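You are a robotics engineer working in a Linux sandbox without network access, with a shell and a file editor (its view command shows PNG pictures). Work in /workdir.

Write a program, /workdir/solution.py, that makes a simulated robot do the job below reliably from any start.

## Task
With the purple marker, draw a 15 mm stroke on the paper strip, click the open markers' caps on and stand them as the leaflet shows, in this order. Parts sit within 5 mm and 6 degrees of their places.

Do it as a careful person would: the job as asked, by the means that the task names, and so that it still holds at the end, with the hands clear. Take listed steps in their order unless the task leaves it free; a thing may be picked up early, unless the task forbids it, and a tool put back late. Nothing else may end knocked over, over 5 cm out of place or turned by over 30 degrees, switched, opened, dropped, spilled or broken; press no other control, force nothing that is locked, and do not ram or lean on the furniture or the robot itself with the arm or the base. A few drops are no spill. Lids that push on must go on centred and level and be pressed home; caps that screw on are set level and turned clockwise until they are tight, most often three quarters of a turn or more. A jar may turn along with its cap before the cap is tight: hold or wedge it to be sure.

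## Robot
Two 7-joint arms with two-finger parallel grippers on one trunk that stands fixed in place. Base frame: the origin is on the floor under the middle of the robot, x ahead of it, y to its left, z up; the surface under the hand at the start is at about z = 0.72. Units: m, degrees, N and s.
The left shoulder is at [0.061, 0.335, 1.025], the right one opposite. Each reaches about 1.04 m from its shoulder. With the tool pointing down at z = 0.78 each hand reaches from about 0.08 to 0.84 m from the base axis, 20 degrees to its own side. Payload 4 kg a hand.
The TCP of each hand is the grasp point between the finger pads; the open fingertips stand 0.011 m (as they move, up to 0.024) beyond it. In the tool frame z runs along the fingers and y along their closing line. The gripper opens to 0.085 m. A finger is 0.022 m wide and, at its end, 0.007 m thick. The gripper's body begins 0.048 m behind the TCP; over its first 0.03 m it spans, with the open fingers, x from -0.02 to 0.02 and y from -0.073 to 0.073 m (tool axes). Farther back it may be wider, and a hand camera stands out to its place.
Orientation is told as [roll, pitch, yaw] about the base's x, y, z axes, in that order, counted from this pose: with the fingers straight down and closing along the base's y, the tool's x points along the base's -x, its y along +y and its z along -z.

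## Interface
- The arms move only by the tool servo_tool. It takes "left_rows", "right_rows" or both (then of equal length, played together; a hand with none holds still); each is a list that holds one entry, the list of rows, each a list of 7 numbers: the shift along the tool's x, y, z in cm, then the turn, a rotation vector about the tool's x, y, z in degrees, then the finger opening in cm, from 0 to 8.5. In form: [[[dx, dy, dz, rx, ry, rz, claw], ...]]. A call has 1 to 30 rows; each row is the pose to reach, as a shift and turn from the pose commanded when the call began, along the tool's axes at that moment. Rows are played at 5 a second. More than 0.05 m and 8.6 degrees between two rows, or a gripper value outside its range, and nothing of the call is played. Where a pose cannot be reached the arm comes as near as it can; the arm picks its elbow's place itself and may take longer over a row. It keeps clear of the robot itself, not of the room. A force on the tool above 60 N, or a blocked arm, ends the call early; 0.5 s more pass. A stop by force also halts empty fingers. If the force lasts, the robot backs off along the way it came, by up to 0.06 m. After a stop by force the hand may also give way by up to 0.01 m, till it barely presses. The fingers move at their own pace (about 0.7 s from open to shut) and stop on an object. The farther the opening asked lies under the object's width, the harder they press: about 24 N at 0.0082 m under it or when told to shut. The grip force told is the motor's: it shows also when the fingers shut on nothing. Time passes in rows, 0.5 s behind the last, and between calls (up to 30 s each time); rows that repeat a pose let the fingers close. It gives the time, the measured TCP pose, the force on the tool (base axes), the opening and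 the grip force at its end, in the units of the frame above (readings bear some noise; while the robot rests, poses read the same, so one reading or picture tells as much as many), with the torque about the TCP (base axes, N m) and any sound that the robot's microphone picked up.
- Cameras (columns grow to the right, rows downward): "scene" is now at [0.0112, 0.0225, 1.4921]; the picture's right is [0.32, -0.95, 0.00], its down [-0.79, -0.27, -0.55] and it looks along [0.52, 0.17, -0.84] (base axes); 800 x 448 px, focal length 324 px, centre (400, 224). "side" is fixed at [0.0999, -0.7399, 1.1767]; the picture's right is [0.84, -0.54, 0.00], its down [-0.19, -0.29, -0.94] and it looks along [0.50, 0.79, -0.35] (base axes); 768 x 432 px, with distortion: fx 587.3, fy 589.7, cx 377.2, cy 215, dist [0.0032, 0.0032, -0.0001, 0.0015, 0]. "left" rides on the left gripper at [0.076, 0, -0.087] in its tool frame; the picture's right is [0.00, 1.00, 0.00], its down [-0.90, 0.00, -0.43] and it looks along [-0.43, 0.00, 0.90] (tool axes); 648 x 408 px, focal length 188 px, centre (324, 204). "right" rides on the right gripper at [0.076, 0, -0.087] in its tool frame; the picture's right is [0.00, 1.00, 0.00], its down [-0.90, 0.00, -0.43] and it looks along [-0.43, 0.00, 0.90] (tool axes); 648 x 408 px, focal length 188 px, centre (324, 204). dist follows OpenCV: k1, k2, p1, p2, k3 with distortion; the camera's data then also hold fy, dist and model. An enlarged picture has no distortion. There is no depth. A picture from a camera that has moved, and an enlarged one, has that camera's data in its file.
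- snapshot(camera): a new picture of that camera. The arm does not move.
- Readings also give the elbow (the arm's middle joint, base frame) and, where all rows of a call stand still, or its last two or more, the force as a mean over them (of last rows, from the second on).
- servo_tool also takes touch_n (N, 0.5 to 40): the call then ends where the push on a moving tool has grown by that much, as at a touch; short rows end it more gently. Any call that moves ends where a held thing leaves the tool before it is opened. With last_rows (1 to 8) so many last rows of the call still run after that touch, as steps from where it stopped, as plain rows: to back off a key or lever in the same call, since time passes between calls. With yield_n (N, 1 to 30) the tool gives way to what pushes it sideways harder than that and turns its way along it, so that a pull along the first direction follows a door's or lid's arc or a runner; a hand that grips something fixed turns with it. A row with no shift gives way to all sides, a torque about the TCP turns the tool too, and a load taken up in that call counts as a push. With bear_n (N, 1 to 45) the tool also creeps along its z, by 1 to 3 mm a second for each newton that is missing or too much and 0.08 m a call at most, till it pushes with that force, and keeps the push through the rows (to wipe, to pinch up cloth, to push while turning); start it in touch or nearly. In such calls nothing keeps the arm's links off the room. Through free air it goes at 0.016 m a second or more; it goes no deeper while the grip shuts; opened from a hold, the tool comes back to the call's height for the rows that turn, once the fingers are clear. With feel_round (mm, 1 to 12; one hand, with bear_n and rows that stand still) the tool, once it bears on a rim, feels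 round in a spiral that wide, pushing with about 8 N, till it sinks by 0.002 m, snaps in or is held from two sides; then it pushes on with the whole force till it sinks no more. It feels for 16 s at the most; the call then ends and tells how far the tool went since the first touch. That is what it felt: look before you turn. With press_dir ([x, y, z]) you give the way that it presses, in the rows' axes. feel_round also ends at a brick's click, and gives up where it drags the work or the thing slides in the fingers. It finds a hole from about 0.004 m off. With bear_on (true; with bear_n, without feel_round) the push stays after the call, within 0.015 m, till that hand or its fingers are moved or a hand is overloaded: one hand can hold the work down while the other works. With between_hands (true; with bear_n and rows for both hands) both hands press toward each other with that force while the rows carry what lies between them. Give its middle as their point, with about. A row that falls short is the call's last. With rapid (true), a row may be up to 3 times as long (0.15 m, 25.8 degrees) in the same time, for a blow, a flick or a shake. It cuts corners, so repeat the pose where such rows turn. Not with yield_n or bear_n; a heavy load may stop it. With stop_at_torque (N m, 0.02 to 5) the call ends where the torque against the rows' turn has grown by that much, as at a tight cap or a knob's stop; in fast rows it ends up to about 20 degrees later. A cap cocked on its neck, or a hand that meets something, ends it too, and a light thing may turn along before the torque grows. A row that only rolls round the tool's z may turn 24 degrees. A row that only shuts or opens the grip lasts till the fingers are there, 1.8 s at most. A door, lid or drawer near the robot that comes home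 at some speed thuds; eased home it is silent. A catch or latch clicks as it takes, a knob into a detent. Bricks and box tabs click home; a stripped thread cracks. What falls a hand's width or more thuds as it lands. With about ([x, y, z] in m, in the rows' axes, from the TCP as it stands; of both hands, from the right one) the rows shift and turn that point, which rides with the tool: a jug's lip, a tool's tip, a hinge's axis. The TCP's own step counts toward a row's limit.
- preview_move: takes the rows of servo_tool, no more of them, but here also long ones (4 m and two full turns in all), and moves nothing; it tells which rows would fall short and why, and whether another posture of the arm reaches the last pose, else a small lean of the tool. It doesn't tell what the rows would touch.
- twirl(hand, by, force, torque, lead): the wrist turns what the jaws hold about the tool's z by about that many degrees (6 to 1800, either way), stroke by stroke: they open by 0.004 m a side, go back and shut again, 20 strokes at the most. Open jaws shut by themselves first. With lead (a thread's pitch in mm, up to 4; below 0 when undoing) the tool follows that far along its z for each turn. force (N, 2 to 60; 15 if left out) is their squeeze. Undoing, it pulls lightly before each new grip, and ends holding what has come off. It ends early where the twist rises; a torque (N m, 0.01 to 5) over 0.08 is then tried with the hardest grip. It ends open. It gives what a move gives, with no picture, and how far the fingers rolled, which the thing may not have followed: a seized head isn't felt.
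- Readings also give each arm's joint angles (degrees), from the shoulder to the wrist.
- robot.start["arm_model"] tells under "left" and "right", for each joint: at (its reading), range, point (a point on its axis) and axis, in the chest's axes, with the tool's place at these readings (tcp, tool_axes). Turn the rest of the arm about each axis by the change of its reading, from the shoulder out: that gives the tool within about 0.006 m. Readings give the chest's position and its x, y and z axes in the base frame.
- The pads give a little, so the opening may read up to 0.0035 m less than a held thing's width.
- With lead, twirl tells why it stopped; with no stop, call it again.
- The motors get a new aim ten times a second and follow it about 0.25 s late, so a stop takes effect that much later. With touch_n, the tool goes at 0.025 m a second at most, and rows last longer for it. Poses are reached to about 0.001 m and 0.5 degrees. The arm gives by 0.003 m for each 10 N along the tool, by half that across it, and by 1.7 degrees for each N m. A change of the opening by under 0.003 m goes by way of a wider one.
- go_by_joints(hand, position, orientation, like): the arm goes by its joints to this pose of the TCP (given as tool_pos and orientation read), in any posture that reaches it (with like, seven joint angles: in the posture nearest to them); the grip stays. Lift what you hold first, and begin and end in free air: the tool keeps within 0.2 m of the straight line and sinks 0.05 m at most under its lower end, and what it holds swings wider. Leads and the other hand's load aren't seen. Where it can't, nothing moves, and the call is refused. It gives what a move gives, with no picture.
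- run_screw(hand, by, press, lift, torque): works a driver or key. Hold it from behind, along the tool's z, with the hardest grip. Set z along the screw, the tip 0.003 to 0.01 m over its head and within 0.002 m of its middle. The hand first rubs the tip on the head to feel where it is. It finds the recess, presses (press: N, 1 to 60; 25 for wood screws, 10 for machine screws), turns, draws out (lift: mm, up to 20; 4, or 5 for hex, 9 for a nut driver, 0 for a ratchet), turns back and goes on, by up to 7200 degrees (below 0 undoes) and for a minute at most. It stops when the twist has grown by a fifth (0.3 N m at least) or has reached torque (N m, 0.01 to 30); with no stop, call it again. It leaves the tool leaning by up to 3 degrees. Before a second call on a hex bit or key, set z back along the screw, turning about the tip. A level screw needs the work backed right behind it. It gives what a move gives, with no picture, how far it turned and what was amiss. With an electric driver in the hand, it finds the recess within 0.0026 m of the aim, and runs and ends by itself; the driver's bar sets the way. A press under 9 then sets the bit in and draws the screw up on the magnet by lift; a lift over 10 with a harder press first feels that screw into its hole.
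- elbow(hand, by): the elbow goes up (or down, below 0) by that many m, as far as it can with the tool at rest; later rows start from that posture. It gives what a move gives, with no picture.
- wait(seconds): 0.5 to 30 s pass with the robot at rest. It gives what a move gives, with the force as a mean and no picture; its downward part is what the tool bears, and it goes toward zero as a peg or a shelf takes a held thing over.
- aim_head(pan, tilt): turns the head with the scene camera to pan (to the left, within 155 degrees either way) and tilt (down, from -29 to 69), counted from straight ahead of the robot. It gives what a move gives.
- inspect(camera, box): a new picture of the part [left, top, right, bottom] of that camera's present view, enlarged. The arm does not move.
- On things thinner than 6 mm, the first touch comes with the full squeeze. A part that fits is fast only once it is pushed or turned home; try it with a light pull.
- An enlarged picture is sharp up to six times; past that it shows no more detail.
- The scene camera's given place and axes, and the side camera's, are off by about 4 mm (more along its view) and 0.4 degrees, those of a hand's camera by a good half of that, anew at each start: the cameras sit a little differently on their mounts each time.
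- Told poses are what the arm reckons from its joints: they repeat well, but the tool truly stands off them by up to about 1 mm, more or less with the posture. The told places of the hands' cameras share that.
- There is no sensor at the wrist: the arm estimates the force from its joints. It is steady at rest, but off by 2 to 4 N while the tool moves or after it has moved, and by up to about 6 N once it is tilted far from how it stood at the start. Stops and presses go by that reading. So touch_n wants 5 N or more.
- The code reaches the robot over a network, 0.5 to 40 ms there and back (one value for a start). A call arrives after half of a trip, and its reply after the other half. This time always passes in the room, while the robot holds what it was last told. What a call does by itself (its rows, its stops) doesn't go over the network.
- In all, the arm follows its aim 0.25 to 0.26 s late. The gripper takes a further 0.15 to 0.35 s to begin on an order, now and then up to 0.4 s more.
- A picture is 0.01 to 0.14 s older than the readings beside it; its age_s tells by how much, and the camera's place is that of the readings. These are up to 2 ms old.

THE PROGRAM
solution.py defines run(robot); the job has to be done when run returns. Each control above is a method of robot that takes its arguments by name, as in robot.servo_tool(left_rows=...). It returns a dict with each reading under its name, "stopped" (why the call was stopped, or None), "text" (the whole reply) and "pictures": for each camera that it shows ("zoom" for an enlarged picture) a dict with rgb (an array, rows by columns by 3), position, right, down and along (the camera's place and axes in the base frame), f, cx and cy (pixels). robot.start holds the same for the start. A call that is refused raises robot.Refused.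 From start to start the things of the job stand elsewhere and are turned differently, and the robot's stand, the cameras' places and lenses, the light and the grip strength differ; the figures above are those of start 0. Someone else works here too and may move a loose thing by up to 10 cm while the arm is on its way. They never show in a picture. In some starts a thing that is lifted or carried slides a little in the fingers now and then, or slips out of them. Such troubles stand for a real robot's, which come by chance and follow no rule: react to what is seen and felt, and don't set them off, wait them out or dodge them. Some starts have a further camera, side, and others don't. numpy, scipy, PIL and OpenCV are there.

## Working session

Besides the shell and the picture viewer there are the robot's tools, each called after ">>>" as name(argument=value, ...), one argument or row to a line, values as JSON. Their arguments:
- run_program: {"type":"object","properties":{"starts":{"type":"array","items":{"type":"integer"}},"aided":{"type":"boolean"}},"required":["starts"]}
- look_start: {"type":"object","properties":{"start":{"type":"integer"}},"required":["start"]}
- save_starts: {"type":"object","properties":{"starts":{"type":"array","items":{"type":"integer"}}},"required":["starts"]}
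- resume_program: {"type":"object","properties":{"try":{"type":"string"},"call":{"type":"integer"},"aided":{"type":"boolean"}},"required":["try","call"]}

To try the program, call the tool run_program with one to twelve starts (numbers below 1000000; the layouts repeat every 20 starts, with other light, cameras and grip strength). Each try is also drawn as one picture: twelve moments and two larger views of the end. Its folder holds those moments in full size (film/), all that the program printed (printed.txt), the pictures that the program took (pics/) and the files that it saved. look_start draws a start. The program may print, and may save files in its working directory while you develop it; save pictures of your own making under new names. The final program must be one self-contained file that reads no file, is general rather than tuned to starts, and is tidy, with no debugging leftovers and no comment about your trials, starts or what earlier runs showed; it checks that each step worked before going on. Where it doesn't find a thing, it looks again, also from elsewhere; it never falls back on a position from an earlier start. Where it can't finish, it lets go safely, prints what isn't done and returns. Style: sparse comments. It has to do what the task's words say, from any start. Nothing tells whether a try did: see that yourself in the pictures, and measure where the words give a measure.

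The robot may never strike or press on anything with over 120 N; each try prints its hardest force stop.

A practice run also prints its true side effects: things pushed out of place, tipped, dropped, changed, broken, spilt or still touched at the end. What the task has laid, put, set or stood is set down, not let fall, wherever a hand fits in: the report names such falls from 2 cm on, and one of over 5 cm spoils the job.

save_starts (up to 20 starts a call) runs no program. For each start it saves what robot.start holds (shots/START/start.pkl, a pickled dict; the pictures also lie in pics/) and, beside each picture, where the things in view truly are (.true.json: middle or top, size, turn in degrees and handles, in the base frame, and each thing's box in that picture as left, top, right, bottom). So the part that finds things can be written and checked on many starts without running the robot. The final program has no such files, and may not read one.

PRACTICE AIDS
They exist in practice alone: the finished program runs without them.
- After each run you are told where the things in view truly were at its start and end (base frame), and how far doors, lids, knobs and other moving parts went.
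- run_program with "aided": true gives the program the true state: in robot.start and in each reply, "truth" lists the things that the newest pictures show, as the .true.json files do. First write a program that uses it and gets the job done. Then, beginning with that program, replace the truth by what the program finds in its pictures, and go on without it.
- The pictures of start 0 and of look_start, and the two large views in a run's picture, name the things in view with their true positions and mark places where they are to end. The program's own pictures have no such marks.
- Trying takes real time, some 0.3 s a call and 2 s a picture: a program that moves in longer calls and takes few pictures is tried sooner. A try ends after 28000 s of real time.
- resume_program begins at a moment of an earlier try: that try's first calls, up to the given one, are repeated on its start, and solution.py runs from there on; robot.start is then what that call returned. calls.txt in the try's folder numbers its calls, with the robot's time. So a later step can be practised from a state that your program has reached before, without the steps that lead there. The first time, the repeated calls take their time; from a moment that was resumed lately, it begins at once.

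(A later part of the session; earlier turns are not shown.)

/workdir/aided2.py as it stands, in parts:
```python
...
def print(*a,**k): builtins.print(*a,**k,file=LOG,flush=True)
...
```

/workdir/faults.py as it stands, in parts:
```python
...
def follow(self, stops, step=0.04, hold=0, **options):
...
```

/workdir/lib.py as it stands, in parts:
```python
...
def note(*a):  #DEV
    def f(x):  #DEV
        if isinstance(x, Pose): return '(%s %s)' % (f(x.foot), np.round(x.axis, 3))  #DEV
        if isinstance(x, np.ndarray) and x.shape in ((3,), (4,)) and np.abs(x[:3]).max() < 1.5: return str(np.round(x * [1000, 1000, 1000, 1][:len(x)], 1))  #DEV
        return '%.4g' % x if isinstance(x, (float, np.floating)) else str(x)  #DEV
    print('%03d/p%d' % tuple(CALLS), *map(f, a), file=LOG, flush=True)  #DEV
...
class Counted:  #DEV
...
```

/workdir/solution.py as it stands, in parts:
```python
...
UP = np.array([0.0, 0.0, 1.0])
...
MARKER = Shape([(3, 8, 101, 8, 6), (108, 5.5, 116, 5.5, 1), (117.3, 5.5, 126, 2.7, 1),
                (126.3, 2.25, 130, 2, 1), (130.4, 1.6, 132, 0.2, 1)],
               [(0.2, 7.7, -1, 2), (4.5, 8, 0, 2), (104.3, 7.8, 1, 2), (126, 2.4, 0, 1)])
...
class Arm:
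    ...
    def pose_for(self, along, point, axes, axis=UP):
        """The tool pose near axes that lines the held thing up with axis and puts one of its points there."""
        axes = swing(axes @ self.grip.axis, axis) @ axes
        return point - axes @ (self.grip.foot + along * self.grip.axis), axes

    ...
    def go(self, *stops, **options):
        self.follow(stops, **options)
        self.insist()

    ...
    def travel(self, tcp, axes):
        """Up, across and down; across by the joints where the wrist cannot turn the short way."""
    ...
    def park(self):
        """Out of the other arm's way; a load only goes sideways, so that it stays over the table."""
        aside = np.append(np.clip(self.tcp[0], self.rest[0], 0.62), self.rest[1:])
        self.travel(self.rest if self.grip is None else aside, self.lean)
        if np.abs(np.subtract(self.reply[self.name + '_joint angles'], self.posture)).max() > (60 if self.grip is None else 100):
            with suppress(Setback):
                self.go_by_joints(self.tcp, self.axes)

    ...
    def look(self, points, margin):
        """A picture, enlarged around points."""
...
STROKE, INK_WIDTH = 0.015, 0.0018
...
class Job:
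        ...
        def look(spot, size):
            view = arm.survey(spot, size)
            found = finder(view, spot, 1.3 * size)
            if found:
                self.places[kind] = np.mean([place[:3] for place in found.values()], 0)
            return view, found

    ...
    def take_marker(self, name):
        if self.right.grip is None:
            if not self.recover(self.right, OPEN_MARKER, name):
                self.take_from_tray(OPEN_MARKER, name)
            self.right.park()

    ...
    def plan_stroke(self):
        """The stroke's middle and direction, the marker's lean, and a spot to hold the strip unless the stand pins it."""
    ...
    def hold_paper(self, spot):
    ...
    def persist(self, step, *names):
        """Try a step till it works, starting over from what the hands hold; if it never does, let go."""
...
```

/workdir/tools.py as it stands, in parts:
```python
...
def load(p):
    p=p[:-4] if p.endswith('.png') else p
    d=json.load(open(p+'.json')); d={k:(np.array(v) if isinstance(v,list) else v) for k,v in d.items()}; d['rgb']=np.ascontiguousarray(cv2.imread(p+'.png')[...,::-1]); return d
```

View /workdir/tmp/a.png

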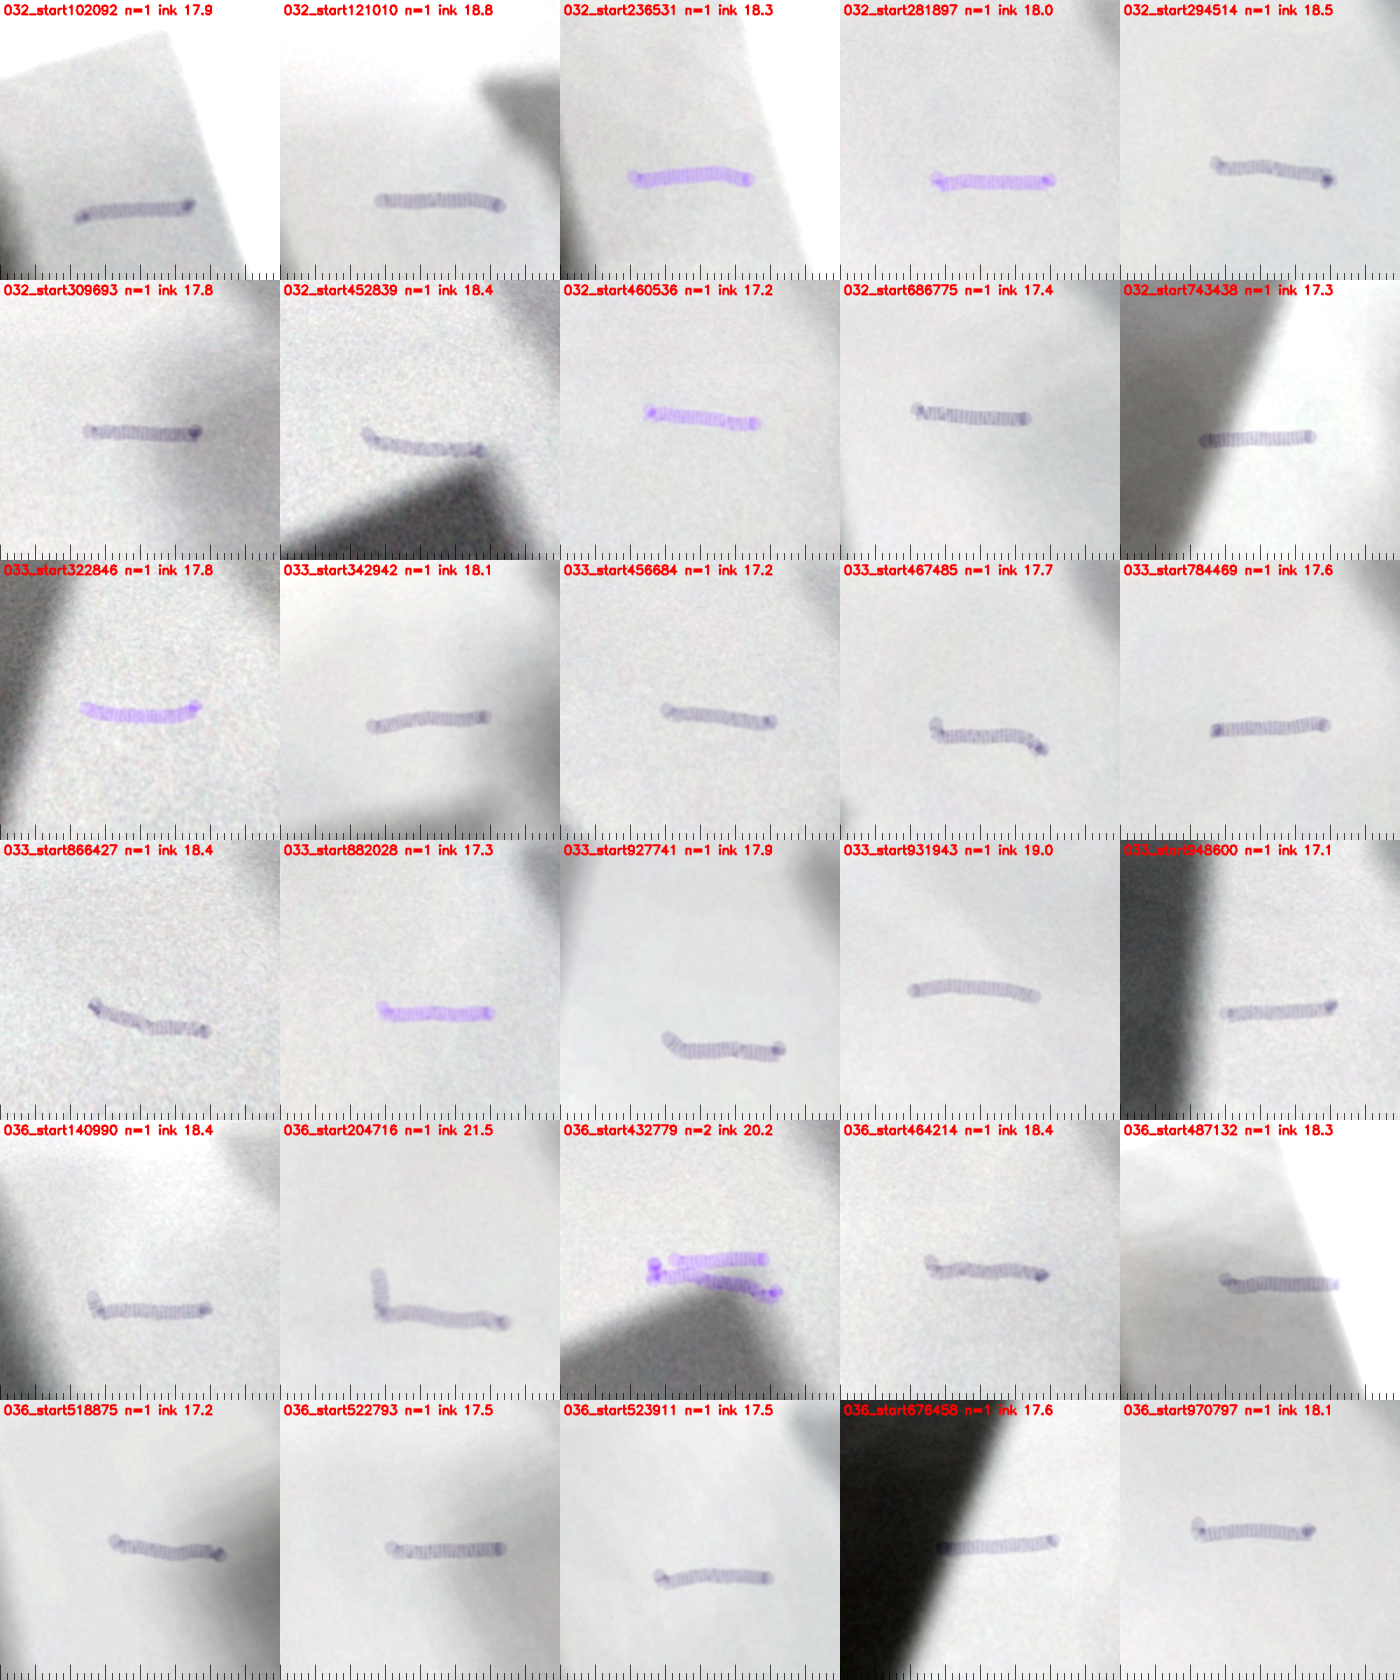

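```bash
cd /workdir && cat > probe2.py <<'E'

def run(robot):
    raw = robot
    t = {x['name']: x for x in robot.start.get('truth', [])}
    s = t.get('bamboo stand', {})
    c = s.get('centre') or s.get('middle')
    if c is not None and abs(c[0] - 0.628) < 0.003 and abs(c[1] + 0.004) < 0.003:
        for k in range(40):
            raw.wait(seconds=30)
        print('idle')
        return
    robot = Counted(robot)
    job = Job(robot)
    all(job.persist(step) for step in (job.left.prepare, job.right.prepare, job.read_dots))
    job.take_marker('purple')
    arm = job.right
    middle, way, axes, hold = job.plan_stroke()
    if hold is None:
        job.left.park()
    else:
        job.hold_paper(hold)
    def nib_at(point):
        return arm.pose_for(MARKER.length, point, axes, axes[:, 0])
    start = middle - STROKE / 2 * way
    arm.travel(*nib_at(start + 0.09 * UP))
    arm.go(nib_at(start + 0.035 * UP), step=0.01, touch_n=8)
    arm.look(middle, 0.03)
    arm.follow([nib_at(start + 0.010 * UP)], step=0.003, hold=2, touch_n=6)
    f0 = np.array(arm.reply['right_contact_force'])
    note('F0', f0)
    for h in np.arange(0.0095, -0.008, -0.0005):
        arm.follow([(arm.tcp - 0.0005 * UP, arm.axes)], hold=2)
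        r = arm.reply
        f = np.array(r['right_contact_force'])
        note('STEP %.1f' % (h * 1000), np.round(f - f0, 1).tolist(), r['right_ft_torque'], np.array(r['right_tool_pos']) - nib_at(start)[0], r['right_gripper_force'])
        if f[2] - f0[2] > 7:
            break
    note(r['text'])
    arm.go(nib_at(start + 0.035 * UP), step=0.006)
    arm.look(middle, 0.03)
E
python3 - <<'E'
import pickle,glob
d=pickle.load(open(sorted(glob.glob('/workdir/shots/*/start.pkl'))[0],'rb')); print(list(d))
E
cat $(ls shots/*/pics/*scene*.true.json | head -1) | head -c 900; echo; grep -n "centre" faults.py | head -5; cat src/*.py probe2.py > solution.py
```

```text
['stopped', 'text', 't', 'left_tool_pos', 'left_orientation', 'left_contact_force', 'left_ft_torque', 'left_finger_gap', 'left_gripper_force', 'left_joint angles', 'left_elbow', 'right_tool_pos', 'right_orientation', 'right_contact_force', 'right_ft_torque', 'right_finger_gap', 'right_gripper_force', 'right_joint angles', 'right_elbow', 'chest position', 'chest axes', 'head pan, tilt', 'pictures', 'arm_model']
{"time_s": 0.0, "things": [{"name": "purple marker", "centre": [0.485, -0.075, 0.738], "size": [0.016, 0.016, 0.132], "yaw": -94.0, "tilt": 90, "foot_top_z": [0.727, 0.748], "box": [484, 228, 500, 270]}, {"name": "paper strip", "centre": [0.625, 0.072, 0.724], "corners": [[0.774, 0.028, 0.733], [0.773, 0.123, 0.721], [0.476, 0.118, 0.722], [0.477, 0.024, 0.736]], "top_z": 0.736, "own_corners": [[0.476, 0.118, 0.722], [0.477, 0.024, 0.736], [0.774, 0.028, 0.733], [0.773, 0.123, 0.721]], "lies_open": 1.0, "box": [422, 165, 475, 240]}, {"name": "bamboo stand", "centre": [0.54, 0.195, 0.743], "size": [0.184, 0.096, 0.046], "yaw": -87.0, "tilt": 0, "foot_top_z": [0.72, 0.766], "box": [366, 180, 438, 229]}, {"name":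 "yellow marker", "centre": [0.479, -0.168, 0.738], "size": [0.016, 0.016, 0.132], "yaw": -94.0, "tilt": 90, "foot_top_z": [0.727, 0.748], "box": [521, 239, 535, 283]}, {"name": "or
57:    key = np.array(t[0]['centre'][:2])
```

>>> run_program(
  starts=[100286,421365,470127,739029,204716,432779,210080,952448],
  aided=true,
)

```text
start 100286: the program ran to its end; ended at 1221 s after 40 calls; force stops 0; side effects: none; picture: runs/039_start100286/film.png
truly, at the start (base frame, m): purple marker middle [0.529, -0.279, 0.738], turned -90.0 degrees; paper strip middle [0.675, -0.078, 0.728], its own corners [[0.526, -0.034, 0.724], [0.536, -0.114, 0.769], [0.824, -0.12, 0.742], [0.821, -0.026, 0.724]], 96% lying open; bamboo stand middle [0.628, -0.004, 0.743], turned 104.0 degrees; yellow marker middle [0.528, -0.372, 0.738], turned -90.0 degrees; orange marker middle [0.529, -0.217, 0.738], turned -90.0 degrees; pink marker middle [0.528, -0.434, 0.738], turned -90.0 degrees; lime marker middle [0.529, -0.341, 0.738], turned -90.0 degrees; teal marker middle [0.529, -0.248, 0.738], turned -90.0 degrees; brown marker middle [0.528, -0.402, 0.738], turned -90.0 degrees; grey marker middle [0.529, -0.31, 0.738], turned -90.0 degrees; yellow marker cap middle [0.529, 0.264, 0.745], turned -90.0 degrees; orange marker cap middle [0.573, 0.222, 0.745], turned -90.0 degrees; pink marker cap middle [0.53, 0.348, 0.745], turned -90.0 degrees; purple marker cap middle [0.573, 0.306, 0.745], turned -90.0 degrees; lime marker cap middle [0.529, 0.222, 0.745], turned -90.0 degrees; teal marker cap middle [0.574, 0.348, 0.745], turned -90.0 degrees
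truly, at the end (base frame, m): purple marker middle [0.529, -0.279, 0.738], turned -90.0 degrees; paper strip middle [0.675, -0.078, 0.728], its own corners [[0.526, -0.034, 0.724], [0.536, -0.114, 0.769], [0.824, -0.12, 0.742], [0.821, -0.026, 0.724]], 96% lying open; bamboo stand middle [0.628, -0.004, 0.743], turned 104.0 degrees; yellow marker middle [0.528, -0.372, 0.738], turned -90.0 degrees; orange marker middle [0.529, -0.217, 0.738], turned -90.0 degrees; pink marker middle [0.528, -0.434, 0.738], turned -90.0 degrees; lime marker middle [0.529, -0.341, 0.738], turned -90.0 degrees; teal marker middle [0.529, -0.248, 0.738], turned -90.0 degrees; brown marker middle [0.528, -0.402, 0.738], turned -90.0 degrees; grey marker middle [0.529, -0.31, 0.738], turned -90.0 degrees; yellow marker cap middle [0.529, 0.264, 0.745], turned -90.0 degrees; orange marker cap middle [0.573, 0.222, 0.745], turned -90.0 degrees; pink marker cap middle [0.53, 0.348, 0.745], turned -90.0 degrees; purple marker cap middle [0.573, 0.306, 0.745], turned -90.0 degrees; lime marker cap middle [0.529, 0.222, 0.745], turned -90.0 degrees; teal marker cap middle [0.574, 0.348, 0.745], turned -90.0 degrees
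idle

start 421365: the program ran to its end; ended at 117 s after 76 calls; force stops 0; side effects: set purple is still touched; test strip is still touched; picture: runs/039_start421365/film.png
truly, at the start (base frame, m): purple marker middle [0.508, -0.132, 0.738], turned -92.0 degrees; paper strip middle [0.675, 0.023, 0.724], its own corners [[0.526, 0.069, 0.72], [0.527, -0.024, 0.738], [0.824, -0.022, 0.733], [0.823, 0.073, 0.72]], 100% lying open; bamboo stand middle [0.561, 0.176, 0.743], turned 109.0 degrees; yellow marker middle [0.505, -0.225, 0.738], turned -92.0 degrees; orange marker middle [0.511, -0.07, 0.738], turned -92.0 degrees; pink marker middle [0.502, -0.287, 0.738], turned -92.0 degrees; lime marker middle [0.506, -0.194, 0.738], turned -92.0 degrees; teal marker middle [0.51, -0.101, 0.738], turned -92.0 degrees; brown marker middle [0.503, -0.254, 0.738], turned -92.0 degrees; grey marker middle [0.507, -0.163, 0.738], turned -92.0 degrees; yellow marker cap middle [0.529, 0.411, 0.745], turned -92.0 degrees; orange marker cap middle [0.571, 0.367, 0.745], turned -92.0 degrees; pink marker cap middle [0.532, 0.495, 0.745], turned -92.0 degrees; purple marker cap middle [0.574, 0.451, 0.745], turned -92.0 degrees; lime marker cap middle [0.527, 0.369, 0.745], turned -92.0 degrees; teal marker cap middle [0.576, 0.493, 0.745], turned -92.0 degrees
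truly, at the end (base frame, m): purple marker middle [0.709, 0.086, 0.801], turned 125.0 degrees; paper strip middle [0.676, 0.023, 0.724], its own corners [[0.527, 0.068, 0.72], [0.528, -0.025, 0.739], [0.825, -0.021, 0.733], [0.824, 0.074, 0.72]], 100% lying open; bamboo stand middle [0.561, 0.176, 0.743], turned 109.0 degrees; yellow marker middle [0.505, -0.226, 0.738], turned -92.0 degrees; orange marker middle [0.511, -0.071, 0.738], turned -92.0 degrees; pink marker middle [0.502, -0.288, 0.738], turned -92.0 degrees; lime marker middle [0.506, -0.195, 0.738], turned -92.0 degrees; teal marker middle [0.51, -0.102, 0.738], turned -92.0 degrees; brown marker middle [0.503, -0.257, 0.738], turned -92.0 degrees; grey marker middle [0.507, -0.164, 0.738], turned -92.0 degrees; yellow marker cap middle [0.529, 0.411, 0.745], turned -92.0 degrees; orange marker cap middle [0.571, 0.367, 0.745], turned -92.0 degrees; pink marker cap middle [0.532, 0.495, 0.745], turned -92.0 degrees; purple marker cap middle [0.574, 0.451, 0.745], turned -92.0 degrees; lime marker cap middle [0.527, 0.369, 0.745], turned -92.0 degrees; teal marker cap middle [0.576, 0.493, 0.745], turned -92.0 degrees

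start 470127: the program ran to its end; ended at 116 s after 73 calls; force stops 0; side effects: set purple is still touched; test strip is still touched; picture: runs/039_start470127/film.png
truly, at the start (base frame, m): purple marker middle [0.572, -0.124, 0.738], turned -86.0 degrees; paper strip middle [0.675, 0.023, 0.724], its own corners [[0.526, 0.069, 0.72], [0.527, -0.024, 0.738], [0.824, -0.022, 0.733], [0.823, 0.073, 0.72]], 100% lying open; bamboo stand middle [0.629, 0.192, 0.745], turned -174.0 degrees; yellow marker middle [0.578, -0.217, 0.738], turned -86.0 degrees; orange marker middle [0.568, -0.062, 0.738], turned -86.0 degrees; pink marker middle [0.582, -0.278, 0.738], turned -86.0 degrees; lime marker middle [0.576, -0.186, 0.738], turned -86.0 degrees; teal marker middle [0.57, -0.093, 0.738], turned -86.0 degrees; brown marker middle [0.58, -0.246, 0.738], turned -86.0 degrees; grey marker middle [0.574, -0.155, 0.738], turned -86.0 degrees; yellow marker cap middle [0.537, 0.418, 0.745], turned -86.0 degrees; orange marker cap middle [0.583, 0.379, 0.745], turned -86.0 degrees; pink marker cap middle [0.532, 0.502, 0.745], turned -86.0 degrees; purple marker cap middle [0.578, 0.463, 0.745], turned -86.0 degrees; lime marker cap middle [0.539, 0.376, 0.745], turned -86.0 degrees; teal marker cap middle [0.575, 0.505, 0.745], turned -86.0 degrees
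truly, at the end (base frame, m): purple marker middle [0.709, 0.086, 0.801], turned 125.0 degrees; paper strip middle [0.676, 0.021, 0.724], its own corners [[0.527, 0.068, 0.72], [0.528, -0.025, 0.738], [0.825, -0.024, 0.733], [0.824, 0.071, 0.72]], 100% lying open; bamboo stand middle [0.629, 0.192, 0.745], turned -174.0 degrees; yellow marker middle [0.578, -0.217, 0.738], turned -86.0 degrees; orange marker middle [0.568, -0.062, 0.738], turned -86.0 degrees; pink marker middle [0.582, -0.279, 0.738], turned -86.0 degrees; lime marker middle [0.576, -0.186, 0.738], turned -86.0 degrees; teal marker middle [0.57, -0.093, 0.738], turned -86.0 degrees; brown marker middle [0.58, -0.246, 0.738], turned -86.0 degrees; grey marker middle [0.574, -0.155, 0.738], turned -86.0 degrees; yellow marker cap middle [0.537, 0.418, 0.745], turned -86.0 degrees; orange marker cap middle [0.583, 0.379, 0.745], turned -86.0 degrees; pink marker cap middle [0.532, 0.502, 0.745], turned -86.0 degrees; purple marker cap middle [0.578, 0.463, 0.745], turned -86.0 degrees; lime marker cap middle [0.539, 0.376, 0.745], turned -86.0 degrees; teal marker cap middle [0.575, 0.505, 0.745], turned -86.0 degrees

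start 739029: the program ran to its end; ended at 122 s after 77 calls; force stops 0; side effects: set purple is still touched; test strip is still touched; picture: runs/039_start739029/film.png
truly, at the start (base frame, m): purple marker middle [0.593, -0.213, 0.738], turned -91.0 degrees; paper strip middle [0.715, -0.023, 0.724], its own corners [[0.569, 0.031, 0.722], [0.565, -0.063, 0.735], [0.861, -0.067, 0.75], [0.866, 0.02, 0.72]], 100% lying open; bamboo stand middle [0.691, 0.163, 0.745], turned -9.0 degrees; yellow marker middle [0.591, -0.306, 0.738], turned -91.0 degrees; orange marker middle [0.594, -0.151, 0.738], turned -91.0 degrees; pink marker middle [0.59, -0.368, 0.738], turned -91.0 degrees; lime marker middle [0.592, -0.275, 0.738], turned -91.0 degrees; teal marker middle [0.594, -0.182, 0.738], turned -91.0 degrees; brown marker middle [0.591, -0.335, 0.738], turned -91.0 degrees; grey marker middle [0.593, -0.244, 0.738], turned -91.0 degrees; yellow marker cap middle [0.601, 0.331, 0.745], turned -91.0 degrees; orange marker cap middle [0.645, 0.288, 0.745], turned -91.0 degrees; pink marker cap middle [0.603, 0.415, 0.745], turned -91.0 degrees; purple marker cap middle [0.646, 0.372, 0.745], turned -91.0 degrees; lime marker cap middle [0.601, 0.289, 0.745], turned -91.0 degrees; teal marker cap middle [0.647, 0.414, 0.745], turned -91.0 degrees
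truly, at the end (base frame, m): purple marker middle [0.741, 0.041, 0.801], turned 124.0 degrees; paper strip middle [0.717, -0.023, 0.724], its own corners [[0.57, 0.03, 0.72], [0.567, -0.063, 0.737], [0.861, -0.066, 0.752], [0.867, 0.019, 0.72]], 99% lying open; bamboo stand middle [0.691, 0.163, 0.745], turned -9.0 degrees; yellow marker middle [0.591, -0.307, 0.738], turned -91.0 degrees; orange marker middle [0.594, -0.152, 0.738], turned -91.0 degrees; pink marker middle [0.59, -0.368, 0.738], turned -91.0 degrees; lime marker middle [0.592, -0.276, 0.738], turned -91.0 degrees; teal marker middle [0.594, -0.183, 0.738], turned -91.0 degrees; brown marker middle [0.591, -0.336, 0.738], turned -91.0 degrees; grey marker middle [0.593, -0.245, 0.738], turned -91.0 degrees; yellow marker cap middle [0.601, 0.331, 0.745], turned -91.0 degrees; orange marker cap middle [0.645, 0.288, 0.745], turned -91.0 degrees; pink marker cap middle [0.603, 0.415, 0.745], turned -91.0 degrees; purple marker cap middle [0.646, 0.372, 0.745], turned -91.0 degrees; lime marker cap middle [0.601, 0.289, 0.745], turned -91.0 degrees; teal marker cap middle [0.647, 0.414, 0.745], turned -91.0 degrees

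start 204716: the program ran to its end; ended at 118 s after 73 calls; force stops 0; side effects: set purple is still touched; test strip is still touched; picture: runs/039_start204716/film.png
truly, at the start (base frame, m): purple marker middle [0.529, -0.164, 0.738], turned -88.0 degrees; paper strip middle [0.625, 0.023, 0.724], its own corners [[0.476, 0.069, 0.72], [0.477, -0.024, 0.738], [0.774, -0.022, 0.733], [0.773, 0.073, 0.72]], 100% lying open; bamboo stand middle [0.492, 0.143, 0.743], turned 36.0 degrees; yellow marker middle [0.532, -0.257, 0.738], turned -88.0 degrees; orange marker middle [0.527, -0.102, 0.738], turned -88.0 degrees; pink marker middle [0.534, -0.319, 0.738], turned -88.0 degrees; lime marker middle [0.531, -0.226, 0.738], turned -88.0 degrees; teal marker middle [0.528, -0.133, 0.738], turned -88.0 degrees; brown marker middle [0.533, -0.286, 0.738], turned -88.0 degrees; grey marker middle [0.53, -0.195, 0.738], turned -88.0 degrees; yellow marker cap middle [0.509, 0.379, 0.745], turned -88.0 degrees; orange marker cap middle [0.554, 0.339, 0.745], turned -88.0 degrees; pink marker cap middle [0.506, 0.463, 0.745], turned -88.0 degrees; purple marker cap middle [0.552, 0.423, 0.745], turned -88.0 degrees; lime marker cap middle [0.51, 0.337, 0.745], turned -88.0 degrees; teal marker cap middle [0.55, 0.464, 0.745], turned -88.0 degrees
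truly, at the end (base frame, m): purple marker middle [0.668, 0.088, 0.799], turned 124.0 degrees; paper strip middle [0.626, 0.022, 0.724], its own corners [[0.477, 0.068, 0.72], [0.478, -0.025, 0.738], [0.775, -0.023, 0.733], [0.774, 0.072, 0.72]], 100% lying open; bamboo stand middle [0.492, 0.143, 0.743], turned 36.0 degrees; yellow marker middle [0.532, -0.257, 0.738], turned -88.0 degrees; orange marker middle [0.527, -0.102, 0.738], turned -88.0 degrees; pink marker middle [0.534, -0.319, 0.738], turned -88.0 degrees; lime marker middle [0.531, -0.226, 0.738], turned -88.0 degrees; teal marker middle [0.528, -0.133, 0.738], turned -88.0 degrees; brown marker middle [0.533, -0.287, 0.738], turned -88.0 degrees; grey marker middle [0.53, -0.195, 0.738], turned -88.0 degrees; yellow marker cap middle [0.509, 0.379, 0.745], turned -88.0 degrees; orange marker cap middle [0.554, 0.339, 0.745], turned -88.0 degrees; pink marker cap middle [0.506, 0.463, 0.745], turned -88.0 degrees; purple marker cap middle [0.552, 0.423, 0.745], turned -88.0 degrees; lime marker cap middle [0.51, 0.337, 0.745], turned -88.0 degrees; teal marker cap middle [0.55, 0.464, 0.745], turned -88.0 degrees

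start 432779: the program ran to its end; ended at 123 s after 78 calls; force stops 0; side effects: set purple is still touched; test strip is still touched; picture: runs/039_start432779/film.png
truly, at the start (base frame, m): purple marker middle [0.635, -0.245, 0.738], turned -88.0 degrees; paper strip middle [0.725, -0.077, 0.724], its own corners [[0.576, -0.032, 0.72], [0.577, -0.124, 0.738], [0.874, -0.122, 0.733], [0.873, -0.027, 0.72]], 100% lying open; bamboo stand middle [0.642, 0.077, 0.744], turned 157.0 degrees; yellow marker middle [0.638, -0.338, 0.738], turned -88.0 degrees; orange marker middle [0.634, -0.183, 0.738], turned -88.0 degrees; pink marker middle [0.64, -0.4, 0.738], turned -88.0 degrees; lime marker middle [0.637, -0.307, 0.738], turned -88.0 degrees; teal marker middle [0.635, -0.214, 0.738], turned -88.0 degrees; brown marker middle [0.639, -0.367, 0.738], turned -88.0 degrees; grey marker middle [0.636, -0.275, 0.738], turned -88.0 degrees; yellow marker cap middle [0.619, 0.298, 0.745], turned -88.0 degrees; orange marker cap middle [0.664, 0.258, 0.745], turned -88.0 degrees; pink marker cap middle [0.616, 0.382, 0.745], turned -88.0 degrees; purple marker cap middle [0.662, 0.342, 0.745], turned -88.0 degrees; lime marker cap middle [0.62, 0.256, 0.745], turned -88.0 degrees; teal marker cap middle [0.66, 0.384, 0.745], turned -88.0 degrees
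truly, at the end (base frame, m): purple marker middle [0.761, -0.014, 0.794], turned 125.0 degrees; paper strip middle [0.726, -0.079, 0.724], its own corners [[0.577, -0.032, 0.72], [0.578, -0.125, 0.738], [0.875, -0.124, 0.733], [0.874, -0.029, 0.72]], 100% lying open; bamboo stand middle [0.642, 0.077, 0.744], turned 157.0 degrees; yellow marker middle [0.638, -0.338, 0.738], turned -88.0 degrees; orange marker middle [0.634, -0.183, 0.738], turned -88.0 degrees; pink marker middle [0.64, -0.4, 0.738], turned -88.0 degrees; lime marker middle [0.637, -0.307, 0.738], turned -88.0 degrees; teal marker middle [0.635, -0.214, 0.738], turned -88.0 degrees; brown marker middle [0.639, -0.367, 0.738], turned -88.0 degrees; grey marker middle [0.636, -0.275, 0.738], turned -88.0 degrees; yellow marker cap middle [0.619, 0.298, 0.745], turned -88.0 degrees; orange marker cap middle [0.664, 0.258, 0.745], turned -88.0 degrees; pink marker cap middle [0.616, 0.382, 0.745], turned -88.0 degrees; purple marker cap middle [0.662, 0.342, 0.745], turned -88.0 degrees; lime marker cap middle [0.62, 0.256, 0.745], turned -88.0 degrees; teal marker cap middle [0.66, 0.384, 0.745], turned -88.0 degrees

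start 210080: the program ran to its end; ended at 120 s after 78 calls; force stops 0; side effects: set purple is still touched; test strip is still touched; picture: runs/039_start210080/film.png
truly, at the start (base frame, m): purple marker middle [0.485, -0.075, 0.738], turned -94.0 degrees; paper strip middle [0.625, 0.072, 0.724], its own corners [[0.476, 0.118, 0.722], [0.477, 0.024, 0.736], [0.774, 0.028, 0.733], [0.773, 0.123, 0.721]], 100% lying open; bamboo stand middle [0.54, 0.195, 0.743], turned -87.0 degrees; yellow marker middle [0.479, -0.168, 0.738], turned -94.0 degrees; orange marker middle [0.488, -0.013, 0.738], turned -93.0 degrees; pink marker middle [0.475, -0.23, 0.738], turned -94.0 degrees; lime marker middle [0.481, -0.137, 0.738], turned -94.0 degrees; teal marker middle [0.487, -0.044, 0.738], turned -94.0 degrees; brown marker middle [0.477, -0.197, 0.738], turned -94.0 degrees; grey marker middle [0.483, -0.106, 0.738], turned -93.0 degrees; yellow marker cap middle [0.516, 0.467, 0.745], turned -94.0 degrees; orange marker cap middle [0.558, 0.423, 0.745], turned -94.0 degrees; pink marker cap middle [0.521, 0.551, 0.745], turned -94.0 degrees; purple marker cap middle [0.563, 0.507, 0.745], turned -94.0 degrees; lime marker cap middle [0.514, 0.426, 0.745], turned -94.0 degrees; teal marker cap middle [0.565, 0.549, 0.745], turned -94.0 degrees
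truly, at the end (base frame, m): purple marker middle [0.656, 0.135, 0.797], turned 125.0 degrees; paper strip middle [0.625, 0.072, 0.723], its own corners [[0.476, 0.118, 0.722], [0.478, 0.021, 0.722], [0.774, 0.028, 0.734], [0.773, 0.123, 0.72]], 100% lying open; bamboo stand middle [0.54, 0.195, 0.743], turned -87.0 degrees; yellow marker middle [0.479, -0.168, 0.738], turned -94.0 degrees; orange marker middle [0.488, -0.013, 0.738], turned -94.0 degrees; pink marker middle [0.475, -0.23, 0.738], turned -94.0 degrees; lime marker middle [0.481, -0.137, 0.738], turned -94.0 degrees; teal marker middle [0.486, -0.044, 0.738], turned -94.0 degrees; brown marker middle [0.477, -0.197, 0.738], turned -94.0 degrees; grey marker middle [0.483, -0.106, 0.738], turned -94.0 degrees; yellow marker cap middle [0.516, 0.467, 0.745], turned -94.0 degrees; orange marker cap middle [0.558, 0.423, 0.745], turned -94.0 degrees; pink marker cap middle [0.521, 0.551, 0.745], turned -94.0 degrees; purple marker cap middle [0.563, 0.507, 0.745], turned -94.0 degrees; lime marker cap middle [0.514, 0.426, 0.745], turned -94.0 degrees; teal marker cap middle [0.565, 0.549, 0.745], turned -94.0 degrees

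start 952448: the program ran to its end; ended at 124 s after 77 calls; force stops 0; side effects: set purple is still touched; test strip is still touched; picture: runs/039_start952448/film.png
truly, at the start (base frame, m): purple marker middle [0.443, -0.237, 0.738], turned -90.0 degrees; paper strip middle [0.575, -0.077, 0.724], its own corners [[0.426, -0.032, 0.722], [0.427, -0.126, 0.735], [0.724, -0.122, 0.732], [0.723, -0.027, 0.721]], 100% lying open; bamboo stand middle [0.467, 0.003, 0.743], turned -137.0 degrees; yellow marker middle [0.442, -0.33, 0.738], turned -90.0 degrees; orange marker middle [0.443, -0.175, 0.738], turned -90.0 degrees; pink marker middle [0.442, -0.392, 0.738], turned -90.0 degrees; lime marker middle [0.442, -0.299, 0.738], turned -90.0 degrees; teal marker middle [0.443, -0.206, 0.738], turned -90.0 degrees; brown marker middle [0.442, -0.359, 0.738], turned -90.0 degrees; grey marker middle [0.442, -0.268, 0.738], turned -90.0 degrees; yellow marker cap middle [0.444, 0.307, 0.745], turned -90.0 degrees; orange marker cap middle [0.487, 0.264, 0.745], turned -90.0 degrees; pink marker cap middle [0.444, 0.391, 0.745], turned -90.0 degrees; purple marker cap middle [0.488, 0.348, 0.745], turned -90.0 degrees; lime marker cap middle [0.443, 0.265, 0.745], turned -90.0 degrees; teal marker cap middle [0.488, 0.39, 0.745], turned -90.0 degrees
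truly, at the end (base frame, m): purple marker middle [0.678, -0.013, 0.796], turned 124.0 degrees; paper strip middle [0.575, -0.078, 0.724], its own corners [[0.426, -0.032, 0.721], [0.427, -0.126, 0.736], [0.724, -0.123, 0.733], [0.723, -0.028, 0.72]], 100% lying open; bamboo stand middle [0.467, 0.003, 0.743], turned -137.0 degrees; yellow marker middle [0.442, -0.33, 0.738], turned -90.0 degrees; orange marker middle [0.443, -0.175, 0.738], turned -90.0 degrees; pink marker middle [0.442, -0.392, 0.738], turned -90.0 degrees; lime marker middle [0.442, -0.299, 0.738], turned -90.0 degrees; teal marker middle [0.443, -0.206, 0.738], turned -90.0 degrees; brown marker middle [0.442, -0.36, 0.738], turned -90.0 degrees; grey marker middle [0.442, -0.268, 0.738], turned -90.0 degrees; yellow marker cap middle [0.444, 0.307, 0.745], turned -90.0 degrees; orange marker cap middle [0.487, 0.264, 0.745], turned -90.0 degrees; pink marker cap middle [0.444, 0.391, 0.745], turned -90.0 degrees; purple marker cap middle [0.488, 0.348, 0.745], turned -90.0 degrees; lime marker cap middle [0.443, 0.265, 0.745], turned -90.0 degrees; teal marker cap middle [0.488, 0.39, 0.745], turned -90.0 degrees
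```

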